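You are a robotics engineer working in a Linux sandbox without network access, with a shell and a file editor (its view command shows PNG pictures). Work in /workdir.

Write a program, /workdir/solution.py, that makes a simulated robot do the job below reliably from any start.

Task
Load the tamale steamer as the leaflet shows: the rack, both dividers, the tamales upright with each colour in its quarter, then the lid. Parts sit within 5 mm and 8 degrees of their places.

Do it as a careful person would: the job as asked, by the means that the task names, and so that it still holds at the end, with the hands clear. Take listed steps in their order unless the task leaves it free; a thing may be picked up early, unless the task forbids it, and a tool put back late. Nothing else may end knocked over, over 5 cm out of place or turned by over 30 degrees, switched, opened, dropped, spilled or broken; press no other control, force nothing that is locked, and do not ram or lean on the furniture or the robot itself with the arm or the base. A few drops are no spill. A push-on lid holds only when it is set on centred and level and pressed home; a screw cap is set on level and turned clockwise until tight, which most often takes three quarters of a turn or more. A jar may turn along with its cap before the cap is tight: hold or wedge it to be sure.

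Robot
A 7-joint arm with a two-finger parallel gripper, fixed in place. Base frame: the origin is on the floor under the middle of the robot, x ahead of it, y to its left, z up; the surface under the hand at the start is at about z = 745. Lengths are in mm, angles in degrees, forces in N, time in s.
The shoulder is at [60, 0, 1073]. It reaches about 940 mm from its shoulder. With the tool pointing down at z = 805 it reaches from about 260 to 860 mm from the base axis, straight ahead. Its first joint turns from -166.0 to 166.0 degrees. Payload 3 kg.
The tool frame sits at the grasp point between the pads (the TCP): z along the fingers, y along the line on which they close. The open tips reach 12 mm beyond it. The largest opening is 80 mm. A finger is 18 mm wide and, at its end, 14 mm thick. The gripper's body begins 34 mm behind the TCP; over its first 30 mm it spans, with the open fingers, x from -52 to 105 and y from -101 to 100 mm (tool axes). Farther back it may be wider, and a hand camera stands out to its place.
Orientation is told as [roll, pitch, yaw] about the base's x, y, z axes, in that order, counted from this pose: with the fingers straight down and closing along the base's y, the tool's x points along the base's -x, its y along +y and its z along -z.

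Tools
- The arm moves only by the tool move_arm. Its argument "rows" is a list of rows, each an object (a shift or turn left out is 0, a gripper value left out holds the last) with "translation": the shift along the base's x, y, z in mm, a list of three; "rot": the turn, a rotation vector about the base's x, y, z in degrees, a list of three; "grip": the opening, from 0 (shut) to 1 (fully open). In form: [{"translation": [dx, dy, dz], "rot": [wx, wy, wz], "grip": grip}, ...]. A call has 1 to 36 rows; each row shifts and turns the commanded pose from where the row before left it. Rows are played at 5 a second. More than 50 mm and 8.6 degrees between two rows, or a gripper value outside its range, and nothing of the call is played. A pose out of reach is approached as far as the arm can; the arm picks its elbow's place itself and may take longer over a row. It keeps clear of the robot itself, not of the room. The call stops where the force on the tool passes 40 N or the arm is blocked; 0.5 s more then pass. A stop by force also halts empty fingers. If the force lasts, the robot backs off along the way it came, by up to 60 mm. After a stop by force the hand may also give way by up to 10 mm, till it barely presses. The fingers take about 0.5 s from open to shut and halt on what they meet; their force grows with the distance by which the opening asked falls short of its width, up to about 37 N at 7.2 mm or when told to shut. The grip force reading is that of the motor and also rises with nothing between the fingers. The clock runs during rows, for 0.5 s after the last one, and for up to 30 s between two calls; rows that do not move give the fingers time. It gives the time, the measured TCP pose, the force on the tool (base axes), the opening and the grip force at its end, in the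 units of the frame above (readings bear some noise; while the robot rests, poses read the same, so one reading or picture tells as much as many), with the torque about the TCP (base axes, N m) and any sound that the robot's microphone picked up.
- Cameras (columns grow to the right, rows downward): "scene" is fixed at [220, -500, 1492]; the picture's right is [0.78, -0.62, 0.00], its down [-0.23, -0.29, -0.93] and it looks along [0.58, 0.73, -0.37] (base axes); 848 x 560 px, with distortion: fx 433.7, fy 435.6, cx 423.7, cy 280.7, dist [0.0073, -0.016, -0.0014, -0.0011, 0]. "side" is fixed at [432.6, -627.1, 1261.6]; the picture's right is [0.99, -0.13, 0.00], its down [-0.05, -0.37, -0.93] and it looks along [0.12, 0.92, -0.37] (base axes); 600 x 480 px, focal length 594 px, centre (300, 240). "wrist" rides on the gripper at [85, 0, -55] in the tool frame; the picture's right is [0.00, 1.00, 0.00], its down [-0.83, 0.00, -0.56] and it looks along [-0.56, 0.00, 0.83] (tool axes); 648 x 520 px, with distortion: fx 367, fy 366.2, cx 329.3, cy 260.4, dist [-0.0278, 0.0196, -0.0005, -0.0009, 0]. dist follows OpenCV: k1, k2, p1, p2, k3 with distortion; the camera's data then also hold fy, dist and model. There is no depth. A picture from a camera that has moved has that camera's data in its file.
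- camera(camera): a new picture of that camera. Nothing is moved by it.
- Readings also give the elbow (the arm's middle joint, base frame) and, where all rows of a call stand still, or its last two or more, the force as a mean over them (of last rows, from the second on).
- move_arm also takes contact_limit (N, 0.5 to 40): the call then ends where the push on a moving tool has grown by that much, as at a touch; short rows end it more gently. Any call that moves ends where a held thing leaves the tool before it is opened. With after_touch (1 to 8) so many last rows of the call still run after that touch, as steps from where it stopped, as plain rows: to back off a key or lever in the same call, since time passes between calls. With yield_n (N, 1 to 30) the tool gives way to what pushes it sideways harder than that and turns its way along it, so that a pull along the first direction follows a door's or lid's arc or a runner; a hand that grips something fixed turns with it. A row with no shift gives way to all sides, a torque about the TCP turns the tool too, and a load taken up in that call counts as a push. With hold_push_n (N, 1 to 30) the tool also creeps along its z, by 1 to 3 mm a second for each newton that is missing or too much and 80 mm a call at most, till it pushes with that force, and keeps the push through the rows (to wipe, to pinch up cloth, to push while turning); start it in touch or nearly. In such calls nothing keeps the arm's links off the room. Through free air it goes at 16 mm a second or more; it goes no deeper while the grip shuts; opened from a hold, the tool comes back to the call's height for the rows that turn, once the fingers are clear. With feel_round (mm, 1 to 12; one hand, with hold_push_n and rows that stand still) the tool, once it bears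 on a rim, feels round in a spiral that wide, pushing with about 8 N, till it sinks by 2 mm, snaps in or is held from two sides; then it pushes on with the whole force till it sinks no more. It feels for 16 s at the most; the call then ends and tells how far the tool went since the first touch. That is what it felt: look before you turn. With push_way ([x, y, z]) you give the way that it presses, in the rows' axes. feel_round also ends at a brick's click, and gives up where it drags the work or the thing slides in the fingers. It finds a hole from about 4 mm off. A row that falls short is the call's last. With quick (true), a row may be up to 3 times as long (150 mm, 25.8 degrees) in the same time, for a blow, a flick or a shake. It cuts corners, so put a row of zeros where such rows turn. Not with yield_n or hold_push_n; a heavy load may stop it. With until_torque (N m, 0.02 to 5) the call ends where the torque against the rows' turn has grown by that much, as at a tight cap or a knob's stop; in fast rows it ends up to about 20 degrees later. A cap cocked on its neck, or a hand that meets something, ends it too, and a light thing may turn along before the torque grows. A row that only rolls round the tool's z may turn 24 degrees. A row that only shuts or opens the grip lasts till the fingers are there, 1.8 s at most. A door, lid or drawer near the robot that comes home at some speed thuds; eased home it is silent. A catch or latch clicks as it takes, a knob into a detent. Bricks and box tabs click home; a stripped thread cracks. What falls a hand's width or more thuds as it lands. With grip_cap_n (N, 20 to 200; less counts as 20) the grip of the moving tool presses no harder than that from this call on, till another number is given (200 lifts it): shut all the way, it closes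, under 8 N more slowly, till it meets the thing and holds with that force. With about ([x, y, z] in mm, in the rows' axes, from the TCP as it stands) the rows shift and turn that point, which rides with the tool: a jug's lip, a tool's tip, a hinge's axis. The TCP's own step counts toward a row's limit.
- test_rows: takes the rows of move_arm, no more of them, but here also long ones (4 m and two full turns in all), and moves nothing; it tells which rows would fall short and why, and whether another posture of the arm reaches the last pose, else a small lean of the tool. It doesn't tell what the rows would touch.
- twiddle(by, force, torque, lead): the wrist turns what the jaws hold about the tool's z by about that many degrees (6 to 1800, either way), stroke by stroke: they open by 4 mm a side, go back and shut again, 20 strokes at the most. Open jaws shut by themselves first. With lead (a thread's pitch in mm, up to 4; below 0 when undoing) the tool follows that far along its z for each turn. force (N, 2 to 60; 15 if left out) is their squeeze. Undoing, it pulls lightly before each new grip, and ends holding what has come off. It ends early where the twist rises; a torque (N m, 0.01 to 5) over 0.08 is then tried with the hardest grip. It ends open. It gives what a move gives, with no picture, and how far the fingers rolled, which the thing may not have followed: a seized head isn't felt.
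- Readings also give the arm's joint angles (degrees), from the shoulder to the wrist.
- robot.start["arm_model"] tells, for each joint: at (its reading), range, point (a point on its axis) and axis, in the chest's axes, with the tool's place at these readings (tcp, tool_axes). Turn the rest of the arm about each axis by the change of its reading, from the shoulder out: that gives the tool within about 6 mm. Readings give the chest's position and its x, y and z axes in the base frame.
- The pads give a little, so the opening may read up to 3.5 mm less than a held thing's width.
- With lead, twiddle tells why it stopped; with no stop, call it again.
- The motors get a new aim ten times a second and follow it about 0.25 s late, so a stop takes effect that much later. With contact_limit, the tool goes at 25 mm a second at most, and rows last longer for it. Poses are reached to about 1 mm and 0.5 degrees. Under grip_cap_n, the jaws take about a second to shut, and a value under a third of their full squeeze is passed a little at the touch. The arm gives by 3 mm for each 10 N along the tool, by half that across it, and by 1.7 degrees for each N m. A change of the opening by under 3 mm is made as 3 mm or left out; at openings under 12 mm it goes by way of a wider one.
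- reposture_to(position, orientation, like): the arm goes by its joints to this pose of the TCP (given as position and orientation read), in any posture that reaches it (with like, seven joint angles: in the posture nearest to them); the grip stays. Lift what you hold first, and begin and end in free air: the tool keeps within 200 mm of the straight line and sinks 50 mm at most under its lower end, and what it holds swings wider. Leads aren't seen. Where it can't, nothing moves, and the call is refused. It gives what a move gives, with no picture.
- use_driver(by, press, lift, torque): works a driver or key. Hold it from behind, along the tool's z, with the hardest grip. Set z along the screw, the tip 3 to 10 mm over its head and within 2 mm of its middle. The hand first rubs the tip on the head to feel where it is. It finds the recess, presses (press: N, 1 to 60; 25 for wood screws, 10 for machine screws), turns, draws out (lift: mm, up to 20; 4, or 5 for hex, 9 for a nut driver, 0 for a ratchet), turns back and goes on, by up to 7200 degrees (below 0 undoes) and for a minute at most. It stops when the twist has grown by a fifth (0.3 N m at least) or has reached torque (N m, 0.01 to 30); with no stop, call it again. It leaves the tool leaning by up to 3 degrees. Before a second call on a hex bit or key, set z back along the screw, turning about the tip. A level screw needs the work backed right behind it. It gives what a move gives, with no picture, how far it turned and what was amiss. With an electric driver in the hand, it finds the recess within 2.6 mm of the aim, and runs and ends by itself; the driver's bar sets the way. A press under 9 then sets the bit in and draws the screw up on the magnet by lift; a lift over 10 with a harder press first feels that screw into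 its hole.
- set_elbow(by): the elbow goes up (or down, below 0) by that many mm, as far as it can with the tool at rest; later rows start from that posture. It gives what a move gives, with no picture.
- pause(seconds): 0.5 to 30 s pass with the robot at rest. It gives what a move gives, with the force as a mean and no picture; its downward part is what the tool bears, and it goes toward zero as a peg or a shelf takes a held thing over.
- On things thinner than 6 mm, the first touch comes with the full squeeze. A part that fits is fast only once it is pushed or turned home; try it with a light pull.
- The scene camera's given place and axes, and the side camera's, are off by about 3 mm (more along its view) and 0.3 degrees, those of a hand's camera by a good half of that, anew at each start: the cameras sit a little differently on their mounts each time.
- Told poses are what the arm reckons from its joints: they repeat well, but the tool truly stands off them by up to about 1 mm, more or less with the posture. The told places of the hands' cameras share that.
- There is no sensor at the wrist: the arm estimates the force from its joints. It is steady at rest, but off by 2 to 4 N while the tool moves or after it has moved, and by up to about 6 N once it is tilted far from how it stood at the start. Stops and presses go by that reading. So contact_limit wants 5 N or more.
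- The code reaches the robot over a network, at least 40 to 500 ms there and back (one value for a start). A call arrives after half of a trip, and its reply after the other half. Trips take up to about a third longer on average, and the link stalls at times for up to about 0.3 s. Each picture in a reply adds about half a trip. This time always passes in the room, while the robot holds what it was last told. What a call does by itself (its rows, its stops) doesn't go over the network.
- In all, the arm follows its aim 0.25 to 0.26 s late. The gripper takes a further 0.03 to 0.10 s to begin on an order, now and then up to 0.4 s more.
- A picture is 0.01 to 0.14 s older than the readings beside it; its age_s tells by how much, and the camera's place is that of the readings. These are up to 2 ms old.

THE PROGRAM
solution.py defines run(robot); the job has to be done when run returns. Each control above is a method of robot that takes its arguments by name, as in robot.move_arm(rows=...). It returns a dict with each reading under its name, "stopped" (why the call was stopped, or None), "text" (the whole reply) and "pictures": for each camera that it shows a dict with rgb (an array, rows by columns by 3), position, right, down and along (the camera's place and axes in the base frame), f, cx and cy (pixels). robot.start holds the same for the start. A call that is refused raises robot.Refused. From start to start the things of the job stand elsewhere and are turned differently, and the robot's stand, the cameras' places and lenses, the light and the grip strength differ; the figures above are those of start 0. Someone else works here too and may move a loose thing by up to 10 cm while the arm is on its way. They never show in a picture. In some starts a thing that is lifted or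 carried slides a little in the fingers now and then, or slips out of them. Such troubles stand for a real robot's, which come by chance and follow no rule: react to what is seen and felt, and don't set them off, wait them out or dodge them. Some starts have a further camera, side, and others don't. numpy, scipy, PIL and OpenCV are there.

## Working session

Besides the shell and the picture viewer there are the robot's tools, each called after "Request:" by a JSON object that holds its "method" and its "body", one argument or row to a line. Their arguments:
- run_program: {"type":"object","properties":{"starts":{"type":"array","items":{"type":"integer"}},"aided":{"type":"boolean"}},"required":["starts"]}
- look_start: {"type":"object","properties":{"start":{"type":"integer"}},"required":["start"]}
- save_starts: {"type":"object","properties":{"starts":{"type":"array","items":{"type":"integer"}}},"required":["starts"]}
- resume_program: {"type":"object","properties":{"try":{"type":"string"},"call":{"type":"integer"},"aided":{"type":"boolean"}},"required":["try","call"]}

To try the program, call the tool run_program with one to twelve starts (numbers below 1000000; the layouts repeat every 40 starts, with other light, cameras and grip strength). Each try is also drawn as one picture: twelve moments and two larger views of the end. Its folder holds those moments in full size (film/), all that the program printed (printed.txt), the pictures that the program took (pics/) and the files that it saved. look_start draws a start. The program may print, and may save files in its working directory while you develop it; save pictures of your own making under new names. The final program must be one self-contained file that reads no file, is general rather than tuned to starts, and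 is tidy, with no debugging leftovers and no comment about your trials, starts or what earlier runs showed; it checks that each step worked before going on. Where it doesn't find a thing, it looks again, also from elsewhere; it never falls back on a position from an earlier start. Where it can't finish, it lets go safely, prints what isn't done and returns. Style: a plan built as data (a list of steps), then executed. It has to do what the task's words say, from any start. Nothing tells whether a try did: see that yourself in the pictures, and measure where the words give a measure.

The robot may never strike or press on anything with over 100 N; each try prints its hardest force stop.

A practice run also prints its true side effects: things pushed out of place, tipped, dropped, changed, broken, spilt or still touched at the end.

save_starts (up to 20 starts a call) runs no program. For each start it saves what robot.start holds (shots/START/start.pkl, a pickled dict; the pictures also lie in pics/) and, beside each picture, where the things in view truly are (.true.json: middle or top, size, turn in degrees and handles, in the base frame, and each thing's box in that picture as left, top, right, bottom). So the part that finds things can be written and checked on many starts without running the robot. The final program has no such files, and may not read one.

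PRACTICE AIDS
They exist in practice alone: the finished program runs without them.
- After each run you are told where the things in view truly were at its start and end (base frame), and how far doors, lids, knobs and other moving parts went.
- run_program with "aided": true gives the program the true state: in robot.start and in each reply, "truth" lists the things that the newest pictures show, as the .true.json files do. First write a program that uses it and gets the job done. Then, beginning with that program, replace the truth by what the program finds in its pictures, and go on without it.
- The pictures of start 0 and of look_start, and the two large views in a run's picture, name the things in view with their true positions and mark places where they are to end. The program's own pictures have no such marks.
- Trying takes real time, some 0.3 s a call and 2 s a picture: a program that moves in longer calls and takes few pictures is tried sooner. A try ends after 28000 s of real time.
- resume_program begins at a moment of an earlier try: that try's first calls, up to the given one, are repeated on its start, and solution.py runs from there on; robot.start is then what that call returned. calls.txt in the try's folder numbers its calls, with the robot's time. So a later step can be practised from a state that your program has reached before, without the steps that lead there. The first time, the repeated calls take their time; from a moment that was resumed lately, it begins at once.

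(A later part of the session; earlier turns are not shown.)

```bash
cd /workdir; ls runs | tail -15; grep -v -e '^  mv' -e world runs/023_start42/log.txt | cut -c1-220 | tail -42; cat dev/build.py dev/wrapper.py; cat dev/dbg.py
```

```text
022_start33
022_start34
022_start35
023_start37
023_start38
023_start39
023_start40
023_start41
023_start42
023_start44
023_start45
023_start46
023_start49
023_start50
023_start60
[121]   mv [ 452.3  398.4 1022. ] err [-0.1 -0.3  0.4] 0.00 F [ 0.6 -0.5 -2.7] gap 1.70 q [ 43  -1   2 132   0  35   1] D442 bend35 roll0 tw-1   
[123]   mv [ 454.9  397.4 1027.8] err [-0.1 -0.2 -0.4] 0.25 F [ 0.8  0.  -2.2] gap 1.70 q [ 43   2   2 124   0  49   0] D480 bend49 roll0 tw0   
[124] pot [498.7 443.3 821.5] yaw -45.3 tilt 0.0 | true [-0.3  1.3  0.5] dyaw -0.3 tilt 0 moved [1.3 0.6 0. ] q 0.71
[126]   mv [455.8 401.3 997.9] err [-0.3  0.2 -0.4] 0.12 F [ 0.3 -0.8 -2.2] gap 1.70 q [ 43   2   3 132  -1  32   1] D441 bend32 roll0 tw-1   
[127] held upper divider [498.5 443.4 955.6] yaw -135.3 tilt 0.1 | true [7.5 6.4 8.6] dyaw -0.3 tilt 9 slid [0. 0. 0.] [0. 0. 0.]
[127] pot [498.7 443.1 821.5] yaw -45.3 tilt 0.0 | true [-0.3  1.1  0.5] dyaw -0.3 tilt 0 moved [-0.  -0.2  0. ] q 0.61
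[128]   mv [459.6 405.9 997.5] err [-0.   0.5 -0.4] 0.16 F [-0.2 -1.5 -1.6] gap 1.70 q [ 43   3   3 131  -1  32   1] D447 bend32 roll0 tw-1   
[129]   mv [460.4 406.4 971.3] err [ 0.8  1.  71.5] 0.16 F [ 0.9 -0.5 -0.8] gap 1.70 q [ 43   6   3 132  -1  28   2] D442 bend29 roll0 tw-1 {'contact_limit': 7.0} STOP stopped in row 8: the force on the tool changed by a
[130]   mv [459.8 405.9 979.3] err [-0.6 -0.5  0. ] 0.10 F [ 0.9 -0.8 -2.7] gap 1.70 q [ 42   5   3 131  -1  30   2] D443 bend30 roll0 tw-1   
[131]   mv [459.1 406.2 971.4] err [-0.5  0.8 71.6] 0.12 F [ 1.6 -0.7 -0.5] gap 1.70 q [ 42   6   3 132  -1  28   2] D441 bend28 roll0 tw-1 {'contact_limit': 7.0} STOP stopped in row 4: the force on the tool changed by a
[132]   mv [459.2 405.4 979. ] err [ 0.1 -0.8 -0.4] 0.10 F [ 0.9 -0.7 -3. ] gap 1.70 q [ 42   5   3 132  -1  30   2] D442 bend30 roll0 tw-1   
[132] SETBACK something is in the way, 72 mm above the goal
[133]   mv [ 459.5  405.1 1019.2] err [ 0.3 -0.3  0.2] 0.00 F [ 0.8 -1.2 -3. ] gap 1.70 q [ 42   1   3 130   0  35   1] D452 bend35 roll0 tw-1   
[135]   mv [ 456.5  397.7 1028.2] err [ 0.2 -0.5 -0. ] 0.31 F [-0.3  1.  -2.2] gap 1.70 q [ 42   3   3 123   0  49   0] D481 bend49 roll0 tw1   
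[136] pot [498.4 442.9 821.5] yaw -45.3 tilt 0.0 | true [-0.6  0.9  0.5] dyaw -0.3 tilt 0 moved [-0.3 -0.4  0. ] q 0.60
[138]   mv [455.8 401.2 998.5] err [0.  0.5 0.2] 0.15 F [ 0.6 -0.2 -0.8] gap 1.70 q [ 42   2   4 132   0  32   1] D440 bend32 roll0 tw-1   
[139] held upper divider [498.4 443.5 956.3] yaw -135.3 tilt 0.1 | true [ 7.4  7.5 10.3] dyaw -0.3 tilt 11 slid [-0.  0. -0.] [0. 0. 0.]
[139] pot [498.8 443.4 821.5] yaw -45.3 tilt 0.0 | true [-0.2  1.4  0.5] dyaw -0.3 tilt 0 moved [0.4 0.5 0. ] q 0.70
[140]   mv [451.  396.5 998.7] err [ 0.3 -0.1  0.2] 0.15 F [ 0.9 -0.3 -1.8] gap 1.70 q [ 42   1   4 133   0  32   1] D434 bend32 roll0 tw-1   
[141]   mv [451.4 396.7 973.5] err [ 0.7  0.1 73.7] 0.11 F [ 1.6 -1.4  0.1] gap 1.70 q [ 42   4   4 134  -1  28   1] D429 bend28 roll0 tw-1 {'contact_limit': 7.0} STOP stopped in row 7: the force on the tool changed by a
[142]   mv [451.2 396.7 981.5] err [-0.2  0.   0. ] 0.10 F [ 0.2 -0.7 -2.7] gap 1.70 q [ 41   3   4 134  -1  29   1] D430 bend29 roll0 tw-1   
[143]   mv [451.4 396.9 973.2] err [ 0.7  0.3 73.4] 0.15 F [ 1.2 -0.9  0.6] gap 1.70 q [ 41   4   4 134  -1  28   1] D429 bend28 roll0 tw-1 {'contact_limit': 7.0} STOP stopped in row 3: the force on the tool changed by a
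[144]   mv [451.2 396.6 981.2] err [-0.2 -0.3  0. ] 0.00 F [ 1.1 -1.4 -2.3] gap 1.70 q [ 41   3   4 134  -1  29   1] D430 bend29 roll0 tw-1   
[144] SETBACK something is in the way, 73 mm above the goal
[145]   mv [ 450.4  396.3 1021.4] err [-0.8 -0.3  0.2] 0.00 F [ 0.8 -0.4 -2.3] gap 1.70 q [ 41  -1   4 132   0  35   1] D439 bend35 roll0 tw-1   
[147]   mv [ 455.7  397.5 1028.1] err [-0.3 -0.3 -0.1] 0.31 F [ 0.1 -0.1 -2.3] gap 1.70 q [ 41   2   4 123  -1  49   0] D481 bend49 roll0 tw-0   
[148] pot [498.4 443.1 821.5] yaw -45.2 tilt 0.0 | true [-0.6  1.1  0.5] dyaw -0.2 tilt 0 moved [-0.   0.2  0. ] q 0.65
[150]   mv [456.2 401.1 998. ] err [ 0.4  0.3 -0.3] 0.23 F [ 0.6 -0.5 -1.4] gap 1.70 q [ 41   2   5 132  -1  32   1] D440 bend32 roll0 tw-1   
[151] held upper divider [498.9 443.4 955.8] yaw -135.1 tilt 0.2 | true [ 8.9  8.4 10.8] dyaw -0.1 tilt 12 slid [ 0. -0. -0.] [ 0. -0. -0.]
[151] pot [498.8 443.2 821.5] yaw -45.2 tilt 0.0 | true [-0.2  1.2  0.5] dyaw -0.2 tilt 0 moved [0.5 0.1 0. ] q 0.65
[152]   mv [461.7 407.7 997.7] err [-0.4 -0.3 -0.3] 0.23 F [-0.4 -1.2 -2.4] gap 1.70 q [ 41   4   5 130  -1  32   2] D449 bend32 roll0 tw-1   
[153]   mv [462.1 408.  969.6] err [-0.  -0.  69.8] 0.23 F [ 0.6 -0.6 -2. ] gap 1.90 q [ 41   6   5 131  -2  28   2] D443 bend28 roll0 tw-1 {'contact_limit': 7.0} STOP stopped in row 8: the force on the tool changed by a
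[154]   mv [461.9 408.  977.8] err [-0.2  0.   0.2] 0.10 F [ 0.3 -0.9 -2.4] gap 1.70 q [ 41   6   5 131  -2  29   2] D445 bend30 roll0 tw-1   
[155]   mv [462.4 408.5 969.2] err [ 0.3  0.5 69.4] 0.23 F [ 0.9 -0.6 -0.1] gap 1.70 q [ 40   7   5 131  -2  28   2] D444 bend28 roll0 tw-1 {'contact_limit': 7.0} STOP stopped in row 4: the force on the tool changed by a
[156]   mv [461.2 408.2 976.8] err [-1.2 -0.3 -0.4] 0.10 F [ 1.4 -1.4 -2.4] gap 1.70 q [ 40   6   5 131  -2  29   2] D445 bend29 roll0 tw-1   
[156] SETBACK something is in the way, 69 mm above the goal
[157]   mv [ 461.1  407.7 1016.8] err [-0.1 -0.5  0. ] 0.10 F [ 0.2 -2.1 -2.6] gap 1.70 q [ 40   2   5 129  -1  35   1] D453 bend35 roll0 tw-1   
[158]   mv [396.1 728.3 886.7] err [-0.3 -0.2  0.5] 0.23 F [-0.4 -1.  -0.5] gap 1.70 q [ 52  65  22  47  -6  68 -71] D708 bend68 roll5 tw78   
[159]   mv [396.8 728.3 868.4] err [ 0.4 -0.2 31.2] 0.56 F [-0.6 -1.1  0.1] gap 1.90 q [ 52  66  22  47  -6  67 -72] D708 bend67 roll5 tw79 {'contact_limit': 7.0} STOP stopped in row 6: the force on the tool changed by a
[160]   mv [395.8 728.4 868.3] err [-1.   0.1 -0.1] 0.71 F [ 0.2 -1.2 -1.5] gap 21.80 q [ 52  66  22  48  -7  67 -71] D708 bend67 roll5 tw78 {'grip': 22}  
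[161]   mv [395.8 728.2 913.5] err [ 0.  -0.2  0.2] 0.00 F [-1.2 -0.9 -1. ] gap 21.80 q [ 52  63  22  46  -6  71 -70] D709 bend71 roll5 tw77   
[161] end real 579.00 cpu 33.79
import glob,sys
_src=''.join(open(f).read() for f in sorted(glob.glob('/workdir/dev/src/*.py')))
_dev=_src+'\nfrom devlog import LOG\n'
import os
if not os.path.exists('/workdir/dev/main.py') or open('/workdir/dev/main.py').read()!=_dev: open('/workdir/dev/main.py','w').write(_dev)
open('/workdir/dev/final.py','w').write(''.join(l for l in _src.splitlines(True) if not l.rstrip().endswith('#DEV')))
import sys; sys.path.insert(0,'/workdir/dev')
import main, devlog, time
def run(robot):
    t=time.time(); c=time.process_time()
    try: main.run(devlog.Rec(robot))
    finally: devlog.LOG.say('end real',time.time()-t,'cpu',time.process_time()-c)
import sys,json,glob,pickle,numpy as np,cv2
sys.path.insert(0,'/workdir/dev')
exec(open('/workdir/dev/build.py').read())
from main import *
from cam import stack,grid
def pic(f):
    f=f.replace('.png','').replace('.json','')
    d=json.load(open(f+'.json')); d['rgb']=cv2.imread(f+'.png')[:,:,::-1].copy(); return d
def save(f,rgb): cv2.imwrite(f,np.ascontiguousarray(np.clip(rgb,0,255).astype(np.uint8)[:,:,::-1]))
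def warp(v,o,ex,ey,xr,yr,res):
    X,Y=np.meshgrid(np.arange(*xr,res),np.arange(*yr,res))
    uv=v.project(np.array(o)+X[...,None]*np.array(ex)+Y[...,None]*np.array(ey)).astype(np.float32)
    return cv2.remap(v.rgb,uv[...,0],uv[...,1],cv2.INTER_CUBIC)
def draw(v,items,sc=2,crop=False,gain=1.0):
    im=cv2.resize(np.clip(v.rgb*gain,0,255).astype(np.uint8),None,fx=sc,fy=sc,interpolation=cv2.INTER_CUBIC); U=[]
    for shape,pose in items:
        for f in shape(pose.inverse(v.camera.p)):
            uv=(v.project(pose(f.points))+.5)*sc-.5; U.append(uv)
            c=(0,255,0) if isinstance(f,Lines) else (255,0,255) if f.weight>0 else (0,255,255)
            for u in uv: cv2.circle(im,(int(round(u[0]*8)),int(round(u[1]*8))),8,c,-1,cv2.LINE_AA,3)
    if crop and U:
        U=np.concatenate(U); a=np.maximum(U.min(0)-25,0).astype(int); b=(U.max(0)+25).astype(int); im=im[a[1]:b[1],a[0]:b[0]]
    return im
def mosaic(ims,n): return stack([stack(ims[i:i+n]) for i in range(0,len(ims),n)],0)
def dataset(run):
    L=json.load(open(run+'/log.json')); F=[f for f in sorted(glob.glob(run+'/pics/*.png')) if '/000_' not in f]
    assert len(L)==len(F),(len(L),len(F))
    for l,f in zip(L,F): l['file']=f
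    return L
_cz=np.array([-0.563,0,0.8264]); CAMT=Pose([85,0,-55],np.c_[[0,1,0],np.cross(_cz,[0,1,0]),_cz])
def wview(f,gap=80,mount=Pose()):
    p=pic(f)
    if 'wrist' not in f: return View(p)
    v=View(p); tool=v.told@CAMT.inverse
    v=View(p,[tool(b) for b in finger_outlines(gap)],mount); v.tool=tool; return v
def tpose(t):
    return Pose(np.array(t['centre'])-UP*t['size'][2]/2,about_z(t['yaw']))
def tget(L,n):
    return [t for t in L if n in t['name']]
np.set_printoptions(precision=2,suppress=True,linewidth=200)
def mount(s):
    M=pickle.load(open('/workdir/dev/mounts.pkl','rb')); return Pose(*M[s])
def rpics(run):
    run=run if run.startswith('/') else '/workdir/runs/'+run
    P=pickle.load(open(run+'/pics.pkl','rb')); F=[f for f in sorted(glob.glob(run+'/pics/*.png')) if '/000_' not in f]
    for p,f in zip(P,F): p['file']=f
    return {p['n']:p for p in P[:len(F)]}
def rview(p):
    v=wview(p['file'],p['gap'],Pose(*p['mount'])); v.cast=p.get('cast',(0,0)); return v
def shape_of(name):
    w=name.split()
    return {'rack':rack_shape,'pot':pot_shape,'lid':lid_shape,'divider':divider_shape}.get(w[-1]) or tamale_shape(w[0])
def show(items,out='/workdir/dev/m1.png',n=2,sc=1.2,marks=True):
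    ims=[]
    for run,k in items:
        p=rpics(run)[k]; v=rview(p)
        it=[(shape_of(f['name']),Pose(*(f['pose'] or f['guess']))) for f in p.get('fits',[]) if (f['pose'] or f['guess'])] if marks else []
        im=draw(v,it,sc); cv2.putText(im,f'{run} {k}',(5,18),0,0.55,(255,255,0),2); ims.append(im)
    while len(ims)%n: ims.append(ims[0]*0)
    save(out,mosaic(ims,n))
```

```bash
cd /workdir; grep -v -e '^  mv' -e world runs/023_start50/log.txt | cut -c1-220 | tail -32; echo; grep -v -e '^  mv' -e world runs/023_start44/log.txt | cut -c1-220 | tail -22; cat dev/sim.py; cat dev/log*.py | head -120
```

```text
[80] check lower divider [604.3 408.  827.5] yaw -45.1 tilt 0.0 | true [-1.7  1.   0.5] dyaw -0.1 tilt 0 inpot [-0.5 -1.  28.5] -0.3
[80] == put the upper divider in
[80] SETBACK the upper divider cannot be reached
[81]   mv [ 580.3  390.5 1077.7] err [0.1 0.4 0.3] 0.00 F [-1.4  0.5  0.5] gap 80.00 q [   3    7   34  122  -10   21 -173] D487 bend21 roll0 tw180   
[83]   mv [ 444.3  715.2 1032.4] err [ 0.2 -0.3 -0.6] 0.29 F [-1.  -0.4 -0.5] gap 80.00 q [  37   41   32   81  -33   34 -162] D636 bend30 roll0 tw180   
[84] relocated upper divider [455.1 734.9 799. ] yaw -45.0 tilt 0.0 | true [-0.9  2.9  0. ] dyaw 0.0 tilt 0
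[86]   mv [ 579.4  390.6 1038.2] err [0.1 0.1 0.1] 0.37 F [-1.7  0.6  0.9] gap 80.00 q [   4   11   32  124  -15   16 -169] D477 bend16 roll1 tw181   
[87] pot [605.4 408.1 821.5] yaw -44.8 tilt 0.0 | true [0.4 1.1 0.5] dyaw 0.2 tilt 0 moved [ 0.1 -0.2  0. ] q 0.60
[88] grip upper divider load 0.00 28.62 [60.  0. 90.] D711 bend61 roll7 tw91
[89]   mv [457.5 665.1 910.7] err [0.7 0.4 0.2] 0.28 F [-0.9  0.3  0.9] gap 80.00 q [ 39  51  25  72   0  54 -82] D666 bend55 roll10 tw92   
[90] hover upper divider [454.9 733.9 799. ] yaw -44.9 tilt 0.0 | true [-1.1  1.9  0. ] dyaw 0.1 tilt 0 moved [-0.2 -1.   0. ]
[91]   mv [457.5 665.  910.7] err [ 0.  -0.1  0. ] 0.10 F [-1.3  0.6  0.3] gap 22.10 q [ 39  51  25  72   0  54 -82] D666 bend55 roll10 tw92 {'grip': 22.0}  
[92]   mv [495.8 690.3 910.8] err [-0.3  0.   0.1] 0.11 F [-1.6 -0.2  0.5] gap 22.10 q [ 43  63  23  49  -1  64 -82] D707 bend65 roll7 tw90   
[93]   mv [495.8 689.9 879.3] err [-0.3 -0.4  0.3] 0.20 F [-1.5 -0.2  1.1] gap 22.10 q [ 43  66  23  50  -2  61 -83] D706 bend62 roll7 tw91   
[94]   mv [497.7 691.  844.1] err [ 0.3 -0.6  0.1] 0.11 F [-1.1  0.1  0. ] gap 22.10 q [ 44  70  23  46  -2  60 -84] D709 bend61 roll7 tw91 {'contact_limit': 7.0}  
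[95]   mv [496.7 690.6 843.6] err [-1.  -0.4 -0.5] 0.83 F [-2.5 -1.5  0.4] gap 1.50 q [ 44  70  23  46  -2  61 -84] D710 bend62 roll7 tw91 {'grip': 0}  
[96]   mv [496.1 690.3 874.1] err [0.5 0.8 0.5] 0.48 F [-1.7  0.1 -1.4] gap 1.30 q [ 43  67  23  48  -2  62 -83] D707 bend62 roll7 tw91   
[96] SETBACK the upper divider cannot be brought to its place
[97]   mv [496.5 690.2 914.4] err [ 0.4 -0.1  0.3] 0.00 F [-0.4 -0.2 -0.9] gap 1.30 q [ 43  64  24  48  -1  65 -82] D708 bend66 roll7 tw90   
[97] SETBACK there is no free viewpoint
[98]   mv [496.7 690.6 954.4] err [0.2 0.4 0. ] 0.00 F [-1.5 -1.6  0.2] gap 1.30 q [ 43  62  24  45  -1  69 -82] D711 bend70 roll6 tw88   
[98] SETBACK there is no free viewpoint
[99]   mv [494.8 688.5 993.7] err [ 0.2  0.7 -0.7] 0.00 F [-1.9 -0.5  0.2] gap 1.30 q [ 43  60  24  43  -1  73 -81] D713 bend73 roll6 tw87   
[99] SETBACK there is no free viewpoint
[100]   mv [ 490.8  682.8 1033.5] err [ 0.6  0.4 -0.2] 0.00 F [-1.6  0.  -1.4] gap 1.30 q [ 43  57  25  43  -1  76 -80] D713 bend76 roll6 tw86   
[100] SETBACK there is no free viewpoint
[101]   mv [ 485.2  674.6 1073.8] err [ 0.5 -0.1  0.3] 0.00 F [-0.5  0.1 -0.5] gap 1.30 q [ 42  53  25  43  -1  79 -79] D712 bend79 roll6 tw85   
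[102]   mv [496.7 691.2 888.6] err [-0.7 -0.4 -0.4] 0.13 F [-1.8  1.2 -0.5] gap 1.30 q [ 43  66  24  48  -2  63 -83] D708 bend63 roll7 tw90   
[103]   mv [496.9 691.9 865.8] err [-0.5  0.3 25.8] 0.17 F [-1.2 -0.5  0.7] gap 1.30 q [ 43  68  24  47  -2  62 -83] D709 bend62 roll7 tw91 {'contact_limit': 7.0} STOP stopped in row 7: the force on the tool changed by a
[104]   mv [496.8 690.7 865.9] err [-0.1 -1.2  0.1] 0.49 F [-0.3  0.6 -0.1] gap 22.30 q [ 43  67  24  48  -3  61 -83] D707 bend61 roll7 tw91 {'grip': 22}  
[105]   mv [497.  690.9 910.5] err [ 0.2  0.2 -0.4] 0.10 F [-0.1 -0.2  0.5] gap 22.30 q [ 43  64  24  48  -2  64 -82] D708 bend65 roll7 tw90   
[105] end real 372.04 cpu 30.57

[73] pot [604.9 334.9 821.5] yaw -45.0 tilt 0.0 | true [-0.1 -1.1  0.5] dyaw -0.0 tilt 0 moved [ 0.1 -0.1  0. ] q 0.43
[73] SETBACK the lower divider cannot be reached
[74]   mv [ 578.6  317.6 1077.5] err [-0.3  0.6  0.3] 0.10 F [-0.2 -2.4 -0.7] gap 79.90 q [   3   -1   28  131    1   19 -181] D447 bend19 roll0 tw180   
[76]   mv [ 412.4  597.2 1033.6] err [-0.  -0.   0.9] 0.14 F [ 2.  -2.8 -0.7] gap 79.90 q [  28   19   31  114  -23   20 -164] D519 bend18 roll0 tw180   
[77] relocated lower divider [445.2 641.6 786. ] yaw -45.1 tilt 44.7 | true [  5.2  -3.4 -22. ] dyaw -0.1 tilt 40
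[79]   mv [ 579.6  317.2 1037.5] err [ 0.5 -0.  -0.4] 0.31 F [-1.1 -1.3 -0.5] gap 79.90 q [   4    3   27  133   -4   13 -177] D436 bend13 roll0 tw181   
[80] pot [604.8 335.  821.5] yaw -45.0 tilt 0.0 | true [-0.2 -1.   0.5] dyaw 0.0 tilt 0 moved [-0.   0.1  0. ] q 0.45
[80] SETBACK the lower divider cannot be reached
[81]   mv [ 579.3  317.3 1077.3] err [-0.3  0.1 -0.2] 0.10 F [ 0.8  1.2 -1.9] gap 79.90 q [   4   -1   28  131    2   19 -182] D447 bend19 roll0 tw181   
[83]   mv [ 411.   597.5 1032.8] err [-0.8  0.   0.1] 0.19 F [-0.3 -1.3 -1.5] gap 79.90 q [  26   19   34  114  -25   20 -163] D519 bend18 roll0 tw180   
[84] relocated lower divider [445.6 641.3 786. ] yaw -45.0 tilt 44.7 | true [  5.6  -3.7 -22. ] dyaw -0.0 tilt 40
[86]   mv [ 579.2  317.6 1037.6] err [ 0.1  0.2 -0.3] 0.30 F [-1.8 -1.1  0.3] gap 79.90 q [   1    3   30  132   -5   14 -176] D438 bend14 roll0 tw180   
[87] pot [604.9 334.6 821.5] yaw -45.0 tilt 0.0 | true [-0.1 -1.4  0.5] dyaw -0.0 tilt 0 moved [ 0.1 -0.4  0. ] q 0.41
[87] SETBACK the lower divider cannot be reached
[88]   mv [ 579.   317.7 1077.6] err [-0.2  0.1  0. ] 0.00 F [2.  0.  0.5] gap 79.90 q [   1   -1   31  130    1   20 -181] D448 bend20 roll0 tw180   
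[90]   mv [ 412.3  597.4 1032.3] err [ 0.1  0.3 -0.4] 0.35 F [-0.8 -1.1 -0.1] gap 79.90 q [  27   20   33  114  -25   20 -162] D519 bend18 roll0 tw180   
[91] relocated lower divider [445.2 641.5 786. ] yaw -45.1 tilt 44.7 | true [  5.2  -3.5 -22. ] dyaw -0.1 tilt 40
[93]   mv [ 579.1  316.5 1038.4] err [-0.1 -0.5  0.5] 0.38 F [-1.1 -1.1  0.2] gap 79.90 q [   1    3   30  133   -4   13 -178] D436 bend13 roll0 tw181   
[94] pot [604.9 334.8 821.5] yaw -45.1 tilt 0.0 | true [-0.1 -1.2  0.5] dyaw -0.1 tilt 0 moved [-0.   0.2  0. ] q 0.47
[94] SETBACK the lower divider cannot be reached
[95]   mv [ 578.9  316.8 1078.3] err [-0.2  0.3 -0.1] 0.00 F [ 0.8 -0.9  0.6] gap 79.90 q [   1   -1   31  131    2   19 -182] D446 bend19 roll0 tw181   
[95] end real 297.83 cpu 29.64
from dbg import *
import devlog
devlog.LOG.say=lambda *a:None
class Fake:
    Refused=RuntimeError
    def __init__(s,start): s.start=start
    def test_rows(s,rows): return {'text':''}
def truth(n):
    T={}
    for f in glob.glob(f'/workdir/shots/{n}/pics/*.true.json'):
        for t in json.load(open(f))['things']: T[(t['name'],tuple(np.round(t['centre'])))]=t
    return list(T.values())
def make(n):
    job=Job(Fake(pickle.load(open(f'/workdir/shots/{n}/start.pkl','rb')))); T=truth(n)
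    lo=tpose(tget(T,'lower')[0]); up=tpose(tget(T,'upper')[0]); R=about_z(heading(up.p-lo.p)-90)
    job.board=Pose(lo.p-R@np.array([-335,75,0]),R); job.pot=tpose(tget(T,'pot')[0])
    if job.board.R[:,1]@job.pot.R[:,1]<0: job.pot.R=job.pot.R@about_z(180)
    job.rack.pose=tpose(tget(T,'rack')[0]); job.lid.pose=tpose(tget(T,'lid')[0])
    job.dividers['lower'].pose=lo; job.dividers['upper'].pose=up
    L=tget(T,'leaflet')
    if L:
        c=np.array(L[0]['centre']); Rl=about_z(L[0]['yaw']); job.leaflet=Pose(np.r_[c[:2],745]-Rl@[0,76,0],Rl)
    for p in job.parts: p.board=job.board
    for c in COLOURS:
        for tam,t in zip([x for x in job.tamales if x.colour==c],tget(T,c)):
            tam.pose=tpose(t) if t['tilt']<45 else lying(np.array(t['centre']),t['yaw']); tam.t=t
    return job
class Done(Exception): pass
def chain(job,tam):
    out=[]
    for _ in range(4):
        costs=[]
        b=job.best
        def best(o):
            r=b(o); costs.append(r and r[0]); return r
        job.best=best
        try:
            g=job.choose_grip(tam,[]); out.append(f'{g.use}{costs[-1]:.0f}')
            if g.use=='load': return True,out
            arm=job.arm; arm.pose=g.on(tam.pose); arm.held=tam; arm.in_hand=g.tool.inverse; arm.gap=36
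            res={}
            job.travel=lambda t:None; job.check_hold=lambda v:None; arm.view=lambda:None; arm.move=lambda *a,**k:None; arm.lower=lambda *a,**k:None
            def let_go(p): tam.pose=p; arm.held=None; arm.gap=80
            job.let_go=let_go
            job.set_aside(tam,g.use); out.append(f'(set{costs[-1]:.0f})')
        except Setback as e:
            job.arm.held=None; return False,out+[str(e)]
        finally: job.best=b
    return False,out
if __name__=='__main__':
    for n in map(int,sys.argv[1:]):
        job=make(n); row=[]
        def cost(p):
            r=[]; b=job.best
            def best(o): x=b(o); r.append(x and x[0]); return x
            job.best=best
            try: job.choose_grip(p,[]); return f'{r[-1]:.0f}'
            except Setback: return 'FAIL'
            finally: job.best=b
        for p in [job.rack,*job.dividers.values()]:
            row.append(cost(p)); p.pose=job.pot; p.loaded=True
        for tam in job.tamales:
            if not tam.pose: continue
            if tam.pose.tilt>45:
                m=middle_of(tam.pose); y=heading(tam.pose.axis)
                for d in (90,270):
                    tam.pose=lying(m,y+d); row.append(f'[{d}:'+' '.join(chain(job,tam)[1])+']')
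            else: row.append(' '.join(chain(job,tam)[1]).replace('load',''))
            tam.pose=job.pot; tam.loaded=True
        row.append('lid '+cost(job.lid))
        print(n,*row,flush=True)cat: 'dev/log*.py': No such file or directory
```

```bash
cd /workdir; sed -n '/upper divider in/,$p' runs/023_start42/log.txt | grep -v world | cut -c1-200 | head -48; cat dev/devlog.py
```

```text
[67] == put the upper divider in
[68] grip upper divider load 0.00 14.95 [32.   0.  84.2] D712 bend65 roll2 tw72
[69]   mv [339.1 714.3 915.5] err [-0.6  0.6 -0.5] 0.14 F [1.  0.  0.5] gap 79.60 q [ 61  49  10  70  -1  60 -67] D670 bend60 roll3 tw71   
[70] hover upper divider [349.9 769.4 799. ] yaw -44.9 tilt 0.0 | true [-0.1  2.4  0. ] dyaw 0.1 tilt 0 moved [ 2.3 -0.1  0. ]
[71] grip upper divider load 0.00 15.08 [44.   0.  84.2] D709 bend64 roll2 tw73
[72]   mv [342.  713.4 915.6] err [-0.2 -0.1 -0.4] 0.24 F [-1.4  0.1  0.1] gap 79.60 q [ 60  49  10  70  -1  60 -68] D671 bend60 roll3 tw71   
[73] hover upper divider [349.6 769.4 799. ] yaw -44.9 tilt 0.0 | true [-0.4  2.4  0. ] dyaw 0.1 tilt 0 moved [-0.3 -0.   0. ]
[74]   mv [341.9 713.4 915.7] err [-0.1  0.   0.1] 0.00 F [-1.4  0.   0.2] gap 22.40 q [ 60  49  10  70  -1  60 -68] D671 bend60 roll3 tw71 {'grip': 22.0}  
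[75]   mv [381.2 738.3 916.7] err [ 0.4 -0.1  1. ] 0.30 F [ 0.5 -1.  -1.5] gap 22.40 q [ 61  62  10  46  -2  70 -70] D709 bend70 roll2 tw73   
[76]   mv [381.4 738.3 873.4] err [ 0.6 -0.1  0.3] 0.30 F [ 0.7 -0.5  0.1] gap 22.40 q [ 61  64  10  47  -2  66 -70] D708 bend66 roll2 tw73   
[77]   mv [380.5 738.4 837.9] err [-0.3  0.  -0.2] 0.30 F [-0.4 -1.3 -0.5] gap 22.40 q [ 61  68  10  47  -2  64 -70] D709 bend64 roll2 tw73 {'contact_limit': 7.0}  
[78]   mv [380.1 738.8 837.9] err [-0.4  0.4  0. ] 0.60 F [-0.7 -0.7 -0.6] gap 1.90 q [ 61  68   9  46  -2  64 -70] D710 bend64 roll2 tw73 {'grip': 0}  
[79]   mv [380.7 738.6 867.7] err [ 0.6 -0.2 -0.2] 0.14 F [-0.1 -0.8 -1.4] gap 0.00 q [ 61  65  10  47  -2  66 -69] D708 bend66 roll2 tw72  STOP stopped in row 7: the held thing left the tool; the com
[79] SETBACK the upper divider slipped out of the fingers
[80]   mv [380.5 738.6 908. ] err [-0.2  0.   0.3] 0.10 F [-0.2 -0.5 -0.6] gap 0.00 q [ 61  62  10  46  -2  70 -69] D710 bend70 roll2 tw72   
[82]   mv [ 339.6  746.5 1032.8] err [-0.1 -0.3 -0.1] 0.38 F [ 0.3 -0.9 -1.5] gap 0.00 q [  47   37   27   86  -27   31 -165] D622 bend28 roll0 tw181   
[83]   mv [ 339.1  746.7 1032.7] err [-0.5  0.2 -0.1] 0.20 F [ 0.6 -1.8 -1.2] gap 80.10 q [  47   37   27   86  -27   31 -164] D622 bend28 roll0 tw180 {'grip': 80.0}  
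[84] relocated upper divider [351.3 772.5 799. ] yaw -45.1 tilt 0.0 | true [-1.7  5.5  0. ] dyaw -0.1 tilt 2
[86]   mv [ 487.8  493.9 1037.1] err [-11.8  18.7  -0.9] 11.62 F [-0.3  1.  -0.5] gap 80.10 q [ 54  36   0  71 -16  95 -45] D668 bend80 roll9 tw46   
[87]   mv [ 499.5  474.9 1038.5] err [-0.1 -0.3  0.5] 0.15 F [ 0.   1.  -0.9] gap 80.10 q [ 57  37  -5  68 -16  99 -37] D673 bend76 roll10 tw36   
[88] pot [498.4 443.5 821.5] yaw -45.1 tilt 0.0 | true [-0.6  1.5  0.5] dyaw -0.1 tilt 0 moved [0.2 0.1 0. ] q 0.70
[89] grip upper divider load 0.00 16.16 [44.   0.  84.2] D712 bend65 roll2 tw73
[90]   mv [343.5 716.  916. ] err [ 0.1 -0.6  0. ] 0.14 F [ 0.  -1.  -0.6] gap 80.10 q [ 57  50  15  68  -5  60 -66] D674 bend60 roll3 tw71   
[91] hover upper divider [353.1 769.  799. ] yaw -44.8 tilt 2.6 | true [ 0.1  2.  -0. ] dyaw 0.2 tilt 2 moved [ 0.4 -5.   0. ]
[92] grip upper divider load 0.00 18.84 [60.   0.  87.3] D708 bend65 roll5 tw79
[93]   mv [355.9 710.5 914.4] err [ 0.4  0.1 -0.5] 0.25 F [-0.5 -1.1 -1.3] gap 80.10 q [ 53  51  18  68   0  61 -70] D675 bend61 roll7 tw77   
[94] hover upper divider [352.5 769.4 799. ] yaw -44.8 tilt 2.7 | true [-0.5  2.4 -0. ] dyaw 0.2 tilt 2 moved [-0.6  0.4  0. ]
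[95]   mv [355.9 710.5 914.6] err [0.  0.  0.2] 0.00 F [-0.5 -1.  -1.4] gap 22.10 q [ 53  51  18  68   0  61 -70] D675 bend61 roll7 tw77 {'grip': 22.0}  
[96]   mv [397.5 729.2 914.5] err [-0.1 -0.4 -0.1] 0.22 F [-1.6 -1.6 -0.6] gap 22.10 q [ 54  63  17  45  -2  71 -72] D710 bend71 roll4 tw77   
[97]   mv [397.7 729.6 876.7] err [ 0.1 -0.   0.5] 0.31 F [-0.3 -1.3  0. ] gap 22.10 q [ 54  65  17  47  -2  67 -73] D708 bend67 roll5 tw78   
[98]   mv [395.8 729.1 841.5] err [-0.6  0.6  0.3] 0.31 F [ 0.8  0.1 -1.4] gap 22.10 q [ 54  68  17  48  -2  64 -73] D708 bend64 roll5 tw79 {'contact_limit': 7.0}  
[99]   mv [395.6 728.7 841.3] err [-0.2 -0.4 -0.2] 0.57 F [-0.4 -1.6  0.1] gap 1.70 q [ 54  68  17  46  -2  65 -73] D709 bend65 roll5 tw79 {'grip': 0}  
[100]   mv [397.2 729.7 871.6] err [0.6 0.  0.3] 0.28 F [-0.4 -0.1 -1.2] gap 1.70 q [ 54  66  18  46  -2  67 -73] D709 bend67 roll5 tw78   
[102]   mv [455.9 401.4 998.9] err [-0.   0.2  0.6] 0.33 F [ 0.3 -0.3 -0.6] gap 1.70 q [ 45   2   0 132   0  32   0] D441 bend32 roll0 tw-0   
[103] held upper divider [498.3 444.  956.7] yaw -134.8 tilt 0.1 | true [4.3 4.  3.7] dyaw 0.2 tilt 4 slid [-0. -0. -0.] [ 0. -0.  0.]
[103] pot [498.8 443.5 821.5] yaw -45.1 tilt 0.0 | true [-0.2  1.5  0.5] dyaw -0.1 tilt 0 moved [ 0.4 -0.   0. ] q 0.66
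[104]   mv [455.8 403.1 998.3] err [-0.8  0.3 -0.6] 0.42 F [ 0.4  0.  -1.3] gap 1.70 q [ 45   2   0 132   0  32   1] D442 bend32 roll0 tw-0   
[105]   mv [456.2 403.  974.5] err [-0.4  0.2 74.7] 0.33 F [ 0.9 -0.9 -1. ] gap 1.70 q [ 45   5   1 132   0  28   1] D437 bend29 roll0 tw-1 {'contact_limit': 7.0} STOP stopped in row 7: the force on t
[106]   mv [456.3 403.  982.6] err [0.1 0.  0.1] 0.00 F [ 0.  -1.2 -2.7] gap 1.70 q [ 45   4   1 132   0  30   1] D438 bend30 roll0 tw-1   
[107]   mv [456.4 403.4 973.9] err [-0.2  0.6 74.1] 0.31 F [ 0.6 -0.4  0.5] gap 1.70 q [ 45   5   1 132   0  28   1] D437 bend29 roll0 tw-1 {'contact_limit': 7.0} STOP stopped in row 4: the force on t
[108]   mv [456.1 403.2 982.2] err [-0.3 -0.2  0.3] 0.14 F [ 0.6 -0.9 -2.6] gap 1.70 q [ 45   4   1 132   0  30   1] D438 bend30 roll0 tw-0   
[108] SETBACK something is in the way, 74 mm above the goal
[109]   mv [ 456.1  403.3 1022.4] err [0.  0.1 0.2] 0.10 F [ 1.1 -0.3 -2.2] gap 1.70 q [ 44   0   1 130   0  35   0] D448 bend35 roll0 tw-1   
[111]   mv [ 456.   397.9 1028.3] err [-0.  -0.5  0.1] 0.26 F [-0.1 -0.1 -2.3] gap 1.70 q [ 44   3   1 123   0  49   0] D482 bend49 roll0 tw0   
[112] pot [497.4 442.7 821.5] yaw -45.4 tilt 0.0 | true [-1.6  0.7  0.5] dyaw -0.4 tilt 0 moved [-1.  -0.8  0. ] q 0.48
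[114]   mv [454.2 401.1 998.5] err [-0.5  0.5  0.2] 0.42 F [ 0.  -1.2 -1.6] gap 1.70 q [ 44   2   2 132  -1  32   2] D439 bend32 roll1 tw-2   
[115] held upper divider [497.3 442.9 956.3] yaw -135.7 tilt 0.2 | true [5.3 4.9 6.3] dyaw 0.3 tilt 6 slid [ 0. -0. -0.] [-0. -0.  0.]
[115] pot [498.6 443.2 821.5] yaw -45.4 tilt 0.0 | true [-0.4  1.2  0.5] dyaw -0.4 tilt 0 moved [1.2 0.4 0. ] q 0.61
import numpy as np, pickle, json, time
np.set_printoptions(precision=1,suppress=True,linewidth=200)
class Log:
    def __init__(s): s.f=None; s.n=0; s.truth=None; s.pics=[]; s.job=None; s.t0=time.time(); s.seen={}
    def say(s,*a):
        if s.f is None: s.f=open('log.txt','a')
        s.f.write(f'[{s.n}] '+' '.join(f'{x:.2f}' if isinstance(x,(float,np.floating)) else str(x) for x in a)+'\n'); s.f.flush()
    def move(s,arm,r,goal,opt):
        import main as M
        R=M.Rotation.from_euler('xyz',r['orientation'],degrees=True).as_matrix()@M.DOWN
        s.say('  mv',np.array(r['position']),'err',np.array(r['position'])-goal.p,float(np.linalg.norm(M.turn_of(R@goal.R.T))),'F',np.array(r['force']),'gap',r['finger_gap'],'q',np.round(r['joint angles']).astype(int),s.post(arm.links.posture(M.Pose(r['position'],R))),opt or '',('STOP '+r['stopped'][:110]) if r['stopped'] else '', ('SOUND '+str(r.get('sound')) if 'sound' in r else ''), *[k for k in r if k not in KNOWN])
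    def post(s,a): return f'D{a.stretch:.0f} bend{a.bend:.0f} roll{a.roll:.0f} tw{a.twist:.0f}'
    def true(s,name,p):
        c=[t for t in (s.truth or []) if all(w in t['name'] for w in name.split())]
        return min(c,key=lambda t:np.linalg.norm(np.array(t['centre'])-p)) if c else None
    def cmp(s,name,pose):
        if pose is None: return 'NONE'
        h={'rack':36,'divider':45,'tamale':50,'lid':23.5,'pot':67.5}[name.split()[-1]]; c=pose((0,0,h)); t=s.true(name,c)
        out=f'{c} yaw {pose.yaw:.1f} tilt {pose.tilt:.1f}'
        if t: out+=f" | true {c-t['centre']} dyaw {(pose.yaw-t['yaw']+45)%90-45:.1f} tilt {t['tilt']}"
        return out
    def keep(s,**k):
        if s.pics: s.pics[-1].setdefault('fits',[]).append(k); pickle.dump(s.pics,open('pics.pkl','wb'))
    def part(s,tag,part,view,pose,arm=None):
        import main as M
        x=''
        if pose is not None:
            if arm is not None:
                a=arm.pose.inverse@pose; x=f'slid {a((0,0,50))-arm.in_hand((0,0,50))} {M.turn_of(a.R@arm.in_hand.R.T)}'
            elif tag in('check','slot'): r=s.job.pot.inverse@pose; x=f'inpot {r.p} {M.wrap(r.yaw,90):.1f}'
            elif part.pose: x=f'moved {pose.p-part.pose.p}'
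        s.say(tag,part.name,s.cmp(part.name,pose),x)
        g=(arm.pose@arm.in_hand) if arm else part.pose
        s.keep(tag=tag,name=part.name,pose=None if pose is None else (pose.p,pose.R),guess=None if g is None else (g.p,g.R))
    def pot(s,job,view,pose):
        import main as M
        s.say('pot',s.cmp('pot',pose),'' if pose is None else f'moved {pose.p-job.pot.p} q {M.agreement(M.pot_shape,[view],pose):.2f}')
        s.keep(tag='pot',name='pot',pose=None if pose is None else (pose.p,pose.R),guess=(job.pot.p,job.pot.R))
    def world(s,job):
        s.truth=[t for L in s.seen.values() for t in L]
        s.say('world pot',s.cmp('pot',job.pot),'leaflet',job.leaflet and job.board.inverse(job.leaflet.p))
        for p in job.parts:
            if not p.loaded: s.say('world',p.name,s.cmp(p.name,p.pose))
KNOWN={"joints allow a turn about the tool's z of",'mean force','stopped','text','time_s','position','orientation','force','torque','finger_gap','gripper_force','joint angles','elbow','chest position','chest axes','pictures','truth'}
LOG=Log()
class Rec:
    def __init__(s,robot): s.r=robot; s.start=robot.start; s.Refused=robot.Refused
    def __getattr__(s,k):
        f=getattr(s.r,k)
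        def g(**kw):
            r=f(**kw); LOG.n+=1
            if k=='camera':
                LOG.truth=r.get('truth'); LOG.seen[LOG.n]=LOG.truth or []; a=LOG.job.arm
                LOG.pics.append(dict(n=LOG.n,cam=kw['camera'],truth=LOG.truth,gap=a.gap,tool=(a.pose.p,a.pose.R),mount=(a.mount.p,a.mount.R),cast=a.cast,held=a.held and a.held.name,in_hand=a.held and (a.in_hand.p,a.in_hand.R)))
            if k=='test_rows' and 'fall short' in r['text']: LOG.say('  test',r['text'][:200])
            return r
        return g
```

```bash
cd /workdir; for r in runs/02[0-3]_* runs/01[6-9]_*; do [ -f $r/log.txt ] && awk -v r=$(basename $r) '/\] grip (upper|lower) divider/{g=$0; sub(/^.*divider load/,"",g); sub(/ D[0-9].*$/,"",g)} /\] held (upper|lower) divider/{t=$0; sub(/^.*\| true/,"",t); sub(/slid.*$/,"",t); print r,$3,g,"|",t}' $r/log.txt; done | cut -c1-130 | awk '{k=$1 $2; if (!(k in s)) print; s[k]=1}' | column -t | head -130
```

```text
bash: column: command not found
```

```bash
cd /workdir; for r in runs/01[6-9]_* runs/02[0-3]_*; do [ -f $r/log.txt ] && awk -v r=$(basename $r) '/\] grip (upper|lower) divider/{g=$0; sub(/^.*divider load/,"",g); sub(/ D[0-9].*$/,"",g)} /\] held (upper|lower) divider/{t=$0; sub(/^.*\| true/,"",t); sub(/slid.*$/,"",t); print r,$3,g,"|",t}' $r/log.txt; done | cut -c1-130 | awk '{k=$1 $2; if (!(k in s)) print; s[k]=1}' | sed 's/_start/ /; s/dyaw//' | head -140
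```

```text
016 0 lower  1.21 [ 0.  0. 81.] 592.68 75.10 |  [-2.   2.  -0.3]  0.0 tilt 0 
016 0 upper  3.20 [-20.   0.  81.] 645.93 73.24 |  [ 0.4  0.9 -0.2]  -0.4 tilt 0 
016 12 lower  1.43 [ 0.  0. 81.] 588.36 73.69 |  [0.2 0.2 0. ]  0.3 tilt 1 
016 12 upper  3.42 [-20.   0.  81.] 641.56 71.78 |  [ 0.8 -0.  -0.3]  0.2 tilt 0 
016 13 lower  1.38 [ 0.  0. 81.] 645.17 62.35 |  [-1.3  2.   0.6]  -0.1 tilt 0 
016 13 upper  3.72 [20.  0. 81.] 681.32 65.56 |  [ 1.2  2.7 -0.2]  -0.3 tilt 0 
016 22 lower  1.19 [ 0.  0. 81.] 645.24 71.42 |  [ 0.  -0.3 -0.2]  0.4 tilt 1 
016 22 upper  4.70 [20.  0. 81.] 685.99 73.82 |  [-1.9 -0.9  0.6]  0.5 tilt 0 
016 3 lower  1.41 [ 0.  0. 81.] 555.17 68.53 |  [-1.   0.8  0. ]  0.0 tilt 0 
016 3 upper  3.40 [-20.   0.  81.] 607.94 68.06 |  [0.1 0.4 0.2]  0.3 tilt 0 
016 4 lower  1.59 [ 0.  0. 81.] 635.23 75.10 |  [ 0.6 -0.9  0.2]  0.1 tilt 0 
016 4 upper  3.58 [20.  0. 81.] 677.96 77.18 |  [-0.5 -1.1  1. ]  0.0 tilt 0 
016 6 lower  1.42 [ 0.  0. 81.] 602.36 70.28 |  [ 2.2 -1.1  0.4]  0.4 tilt 0 
016 6 upper  3.42 [-20.   0.  81.] 655.71 69.54 |  [ 0.4 -1.   0.2]  0.3 tilt 0 
017 11 lower  1.41 [ 0.  0. 81.] 670.34 68.14 |  [-2.1  2.   0. ]  0.3 tilt 0 
017 11 upper  10.57 [20.  0. 81.] 708.61 70.21 |  [ 1.3  1.1 -0.1]  0.1 tilt 0 
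017 16 lower  1.38 [ 0.  0. 81.] 525.34 62.99 |  [-1.4  1.8  0.4]  -0.3 tilt 0 
017 16 upper  3.38 [-20.   0.  81.] 578.19 63.45 |  [ 0.9  1.1 -0.9]  -0.2 tilt 0 
017 18 lower  1.38 [ 0.  0. 81.] 648.98 62.50 |  [ 0.8 -0.9  0.4]  0.4 tilt 0 
017 18 upper  4.58 [20.  0. 81.] 684.73 65.71 |  [-0.9 -1.1  0.4]  -0.3 tilt 1 
017 2 lower  3.50 [ 0.   0.  84.2] 679.65 66.48 |  [0.8 0.1 0.2]  0.1 tilt 0 
017 2 upper  15.20 [20.   0.  87.3] 709.37 71.25 |  [ 0.7  0.5 -1. ]  0.4 tilt 1 
017 24 lower  1.42 [ 0.  0. 81.] 601.39 69.52 |  [-1.1  1.3 -0.1]  0.2 tilt 1 
017 24 upper  3.41 [-20.   0.  81.] 654.85 68.97 |  [ 0.2  0.8 -0.1]  0.4 tilt 0 
017 27 lower  1.18 [ 0.  0. 81.] 667.61 68.03 |  [ 0.4 -1.   0.8]  0.1 tilt 1 
017 27 upper  10.00 [20.  0. 81.] 707.23 70.15 |  [-0.3  0.2  0.3]  0.1 tilt 0 
017 31 lower  1.39 [ 0.  0. 81.] 576.47 64.53 |  [-0.4  0.4  0.2]  0.2 tilt 0 
017 31 upper  3.39 [-20.   0.  81.] 629.55 64.09 |  [-0.7  0.4  0.2]  0.2 tilt 0 
017 8 lower  1.40 [ 0.  0. 81.] 508.09 66.88 |  [-1.7  1.1 -0.7]  -0.1 tilt 0 
017 8 upper  3.40 [-20.   0.  81.] 560.53 66.17 |  [0.3 1.  0.3]  0.2 tilt 0 
021 15 lower  1.59 [ 0.  0. 81.] |  [-0.5 -0.8  0.2]  0.4 tilt 1 
021 15 upper  3.58 [20.  0. 81.] |  [-0.9  0.7  0.4]  -0.3 tilt 0 
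021 17 lower  1.62 [ 0.  0. 81.] |  [-1.5  1.1 -0.1]  -0.1 tilt 0 
021 17 upper  3.62 [20.  0. 81.] |  [0.9 1.  0.8]  0.2 tilt 1 
021 18 lower  1.54 [ 0.  0. 81.] |  [ 0.9 -0.8 -0.1]  -0.2 tilt 0 
021 18 upper  4.70 [20.  0. 81.] |  [-0.5 -0.4  0.6]  0.0 tilt 0 
021 27 lower  1.36 [ 0.  0. 81.] |  [ 1.2 -1.   0.6]  -0.2 tilt 0 
021 27 upper  9.95 [20.  0. 81.] |  [-0.4 -0.2  0. ]  0.0 tilt 0 
021 3 lower  1.59 [ 0.  0. 81.] |  [-0.8  1.3  0.1]  -0.1 tilt 0 
021 3 upper  3.58 [20.  0. 81.] |  [0.6 0.5 0.2]  0.2 tilt 1 
021 35 lower  1.56 [ 0.  0. 81.] |  [-1.4  1.4  0.3]  0.3 tilt 0 
021 35 upper  3.56 [20.  0. 81.] |  [1.2 1.1 0.7]  -0.3 tilt 0 
021 36 lower  1.53 [ 0.  0. 81.] |  [-1.3  3.5 -0.3]  0.4 tilt 0 
021 36 upper  3.52 [20.  0. 81.] |  [ 0.1  0.2 -1. ]  -0.1 tilt 1 
021 8 lower  1.59 [ 0.  0. 81.] |  [-1.4  1.1 -0.2]  0.3 tilt 0 
021 8 upper  3.59 [20.  0. 81.] |  [ 0.9  1.1 -0.1]  0.3 tilt 0 
022 18 lower  1.53 [ 0.  0. 81.] |  [ 0.  -1.5  0.1]  0.1 tilt 0 
022 18 upper  4.70 [20.  0. 81.] |  [-1.2 -1.4 -0.1]  -0.3 tilt 0 
022 19 lower  1.56 [ 0.  0. 81.] |  [-0.1  0.9  0.1]  0.0 tilt 0 
022 19 upper  3.56 [20.  0. 81.] |  [2.5 1.7 0.9]  -0.3 tilt 0 
022 23 lower  1.58 [ 0.  0. 81.] |  [-1.4  0.9 -0.7]  0.1 tilt 0 
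022 23 upper  3.58 [-20.   0.  81.] |  [2.  1.8 0.3]  0.1 tilt 0 
022 25 lower  1.59 [ 0.  0. 81.] |  [-0.2  3.1 -0.1]  0.0 tilt 0 
022 25 upper  3.58 [20.  0. 81.] |  [ 1.7  0.1 -0.1]  0.0 tilt 0 
022 26 lower  1.53 [ 0.  0. 81.] |  [-0.4  0.8  1.1]  0.1 tilt 1 
022 26 upper  3.53 [20.  0. 81.] |  [ 0.5  0.9 -0.5]  -0.3 tilt 0 
022 28 lower  1.58 [ 0.  0. 81.] |  [-0.6  0.6  0.3]  -0.3 tilt 0 
022 28 upper  7.28 [20.  0. 81.] |  [-0.2 -0.6  0.5]  0.1 tilt 0 
022 29 lower  1.56 [ 0.  0. 81.] |  [-0.1 -0.4  0. ]  0.5 tilt 0 
022 29 upper  3.56 [20.  0. 81.] |  [-0.4  0.5  0.2]  0.3 tilt 0 
022 30 lower  1.59 [ 0.  0. 81.] |  [-0.  -0.   0.2]  0.0 tilt 0 
022 30 upper  3.59 [20.  0. 81.] |  [-0.4  0.9  0.4]  -0.1 tilt 0 
022 32 lower  1.49 [ 0.  0. 81.] |  [-0.4  0.  -0.5]  0.2 tilt 0 
022 32 upper  6.70 [20.  0. 81.] |  [0.6 0.1 0.8]  0.0 tilt 0 
022 33 lower  1.58 [ 0.  0. 81.] |  [-0.8  0.8 -0.1]  -0.2 tilt 0 
022 33 upper  3.58 [20.  0. 81.] |  [ 1.4  1.3 -0.3]  0.2 tilt 0 
022 34 lower  1.37 [ 0.  0. 81.] |  [-1.4  1.2  0.4]  -0.2 tilt 0 
022 34 upper  6.69 [20.  0. 81.] |  [-0.1  0.6 -0.1]  0.2 tilt 0 
022 35 lower  1.56 [ 0.  0. 81.] |  [-1.5  1.2 -0.3]  -0.2 tilt 0 
022 35 upper  3.56 [20.  0. 81.] |  [ 1.   0.9 -0.2]  -0.2 tilt 0 
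023 37 lower  0.00 1.61 [ 0.  0. 81.] |  [0.6 0.4 0.1]  -0.2 tilt 0 
023 37 upper  0.00 3.60 [20.  0. 81.] |  [-0.3  0.5  0.3]  0.0 tilt 0 
023 38 lower  0.00 1.57 [ 0.  0. 81.] |  [-0.3  0.5  0.1]  -0.0 tilt 0 
023 38 upper  0.00 3.56 [20.  0. 81.] |  [ 0.9  0.4 -0.4]  0.2 tilt 0 
023 39 lower  0.00 1.64 [ 0.  0. 81.] |  [-0.4  0.   0.1]  0.3 tilt 0 
023 39 upper  0.00 3.64 [20.  0. 81.] |  [ 0.9 -0.1  0.1]  0.1 tilt 0 
023 40 lower  0.00 1.61 [ 0.  0. 81.] |  [-0.1 -0.5  0.1]  0.5 tilt 0 
023 40 upper  0.00 3.61 [20.  0. 81.] |  [-1.  -1.2  0.2]  -0.3 tilt 0 
023 41 lower  0.00 1.53 [ 0.  0. 81.] |  [-0.8  1.1 -0.7]  -0.1 tilt 1 
023 41 upper  0.00 3.52 [20.  0. 81.] |  [0.5 0.7 0.4]  0.2 tilt 0 
023 42 lower  0.00 3.53 [22.  0. 81.] |  [-1.   1.3  0.6]  -0.3 tilt 0 
023 42 upper  0.00 18.84 [60.   0.  87.3] |  [4.3 4.  3.7]  0.2 tilt 4 
023 45 lower  0.00 3.78 [-22.   0.  81.] |  [ 0.4 -0.6  0.7]  -0.2 tilt 0 
023 45 upper  0.00 3.56 [20.  0. 81.] |  [ 0.4 -1.7  0.8]  -0.0 tilt 0 
023 46 lower  0.00 1.58 [ 0.  0. 81.] |  [-1.8  1.6 -0.2]  0.2 tilt 1 
023 46 upper  0.00 3.59 [20.  0. 81.] |  [1.4 1.9 0.3]  -0.2 tilt 0 
023 49 lower  0.00 1.42 [ 0.  0. 81.] |  [-0.  -1.  -0.2]  0.1 tilt 0 
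023 49 upper  0.00 3.41 [20.  0. 81.] |  [-0.2  0.3  0.2]  0.1 tilt 0 
023 50 lower  0.00 6.95 [ 0.  0. 81.] |  [-1.7  1.6  0.8]  -0.1 tilt 0 
023 60 lower  0.00 1.58 [ 0.  0. 81.] |  [-1.4  0.9  0.5]  -0.4 tilt 0 
023 60 upper  0.00 3.58 [20.  0. 81.] |  [ 0.9  0.1 -0.2]  -0.3 tilt 0 
```

```bash
cd /workdir; ls -d runs/*start10 runs/*start2 runs/*start11 runs/*start27; for r in runs/*start10; do echo $r; sed -n '/upper divider in/,/first green/p' $r/log.txt | grep -v world | cut -c1-190 | head -40; done
```

```text
runs/010_start10
runs/016_start10
runs/017_start11
runs/017_start2
runs/017_start27
runs/020_start27
runs/021_start27
runs/010_start10
runs/016_start10sed: can't read runs/010_start10/log.txt: No such file or directory
```

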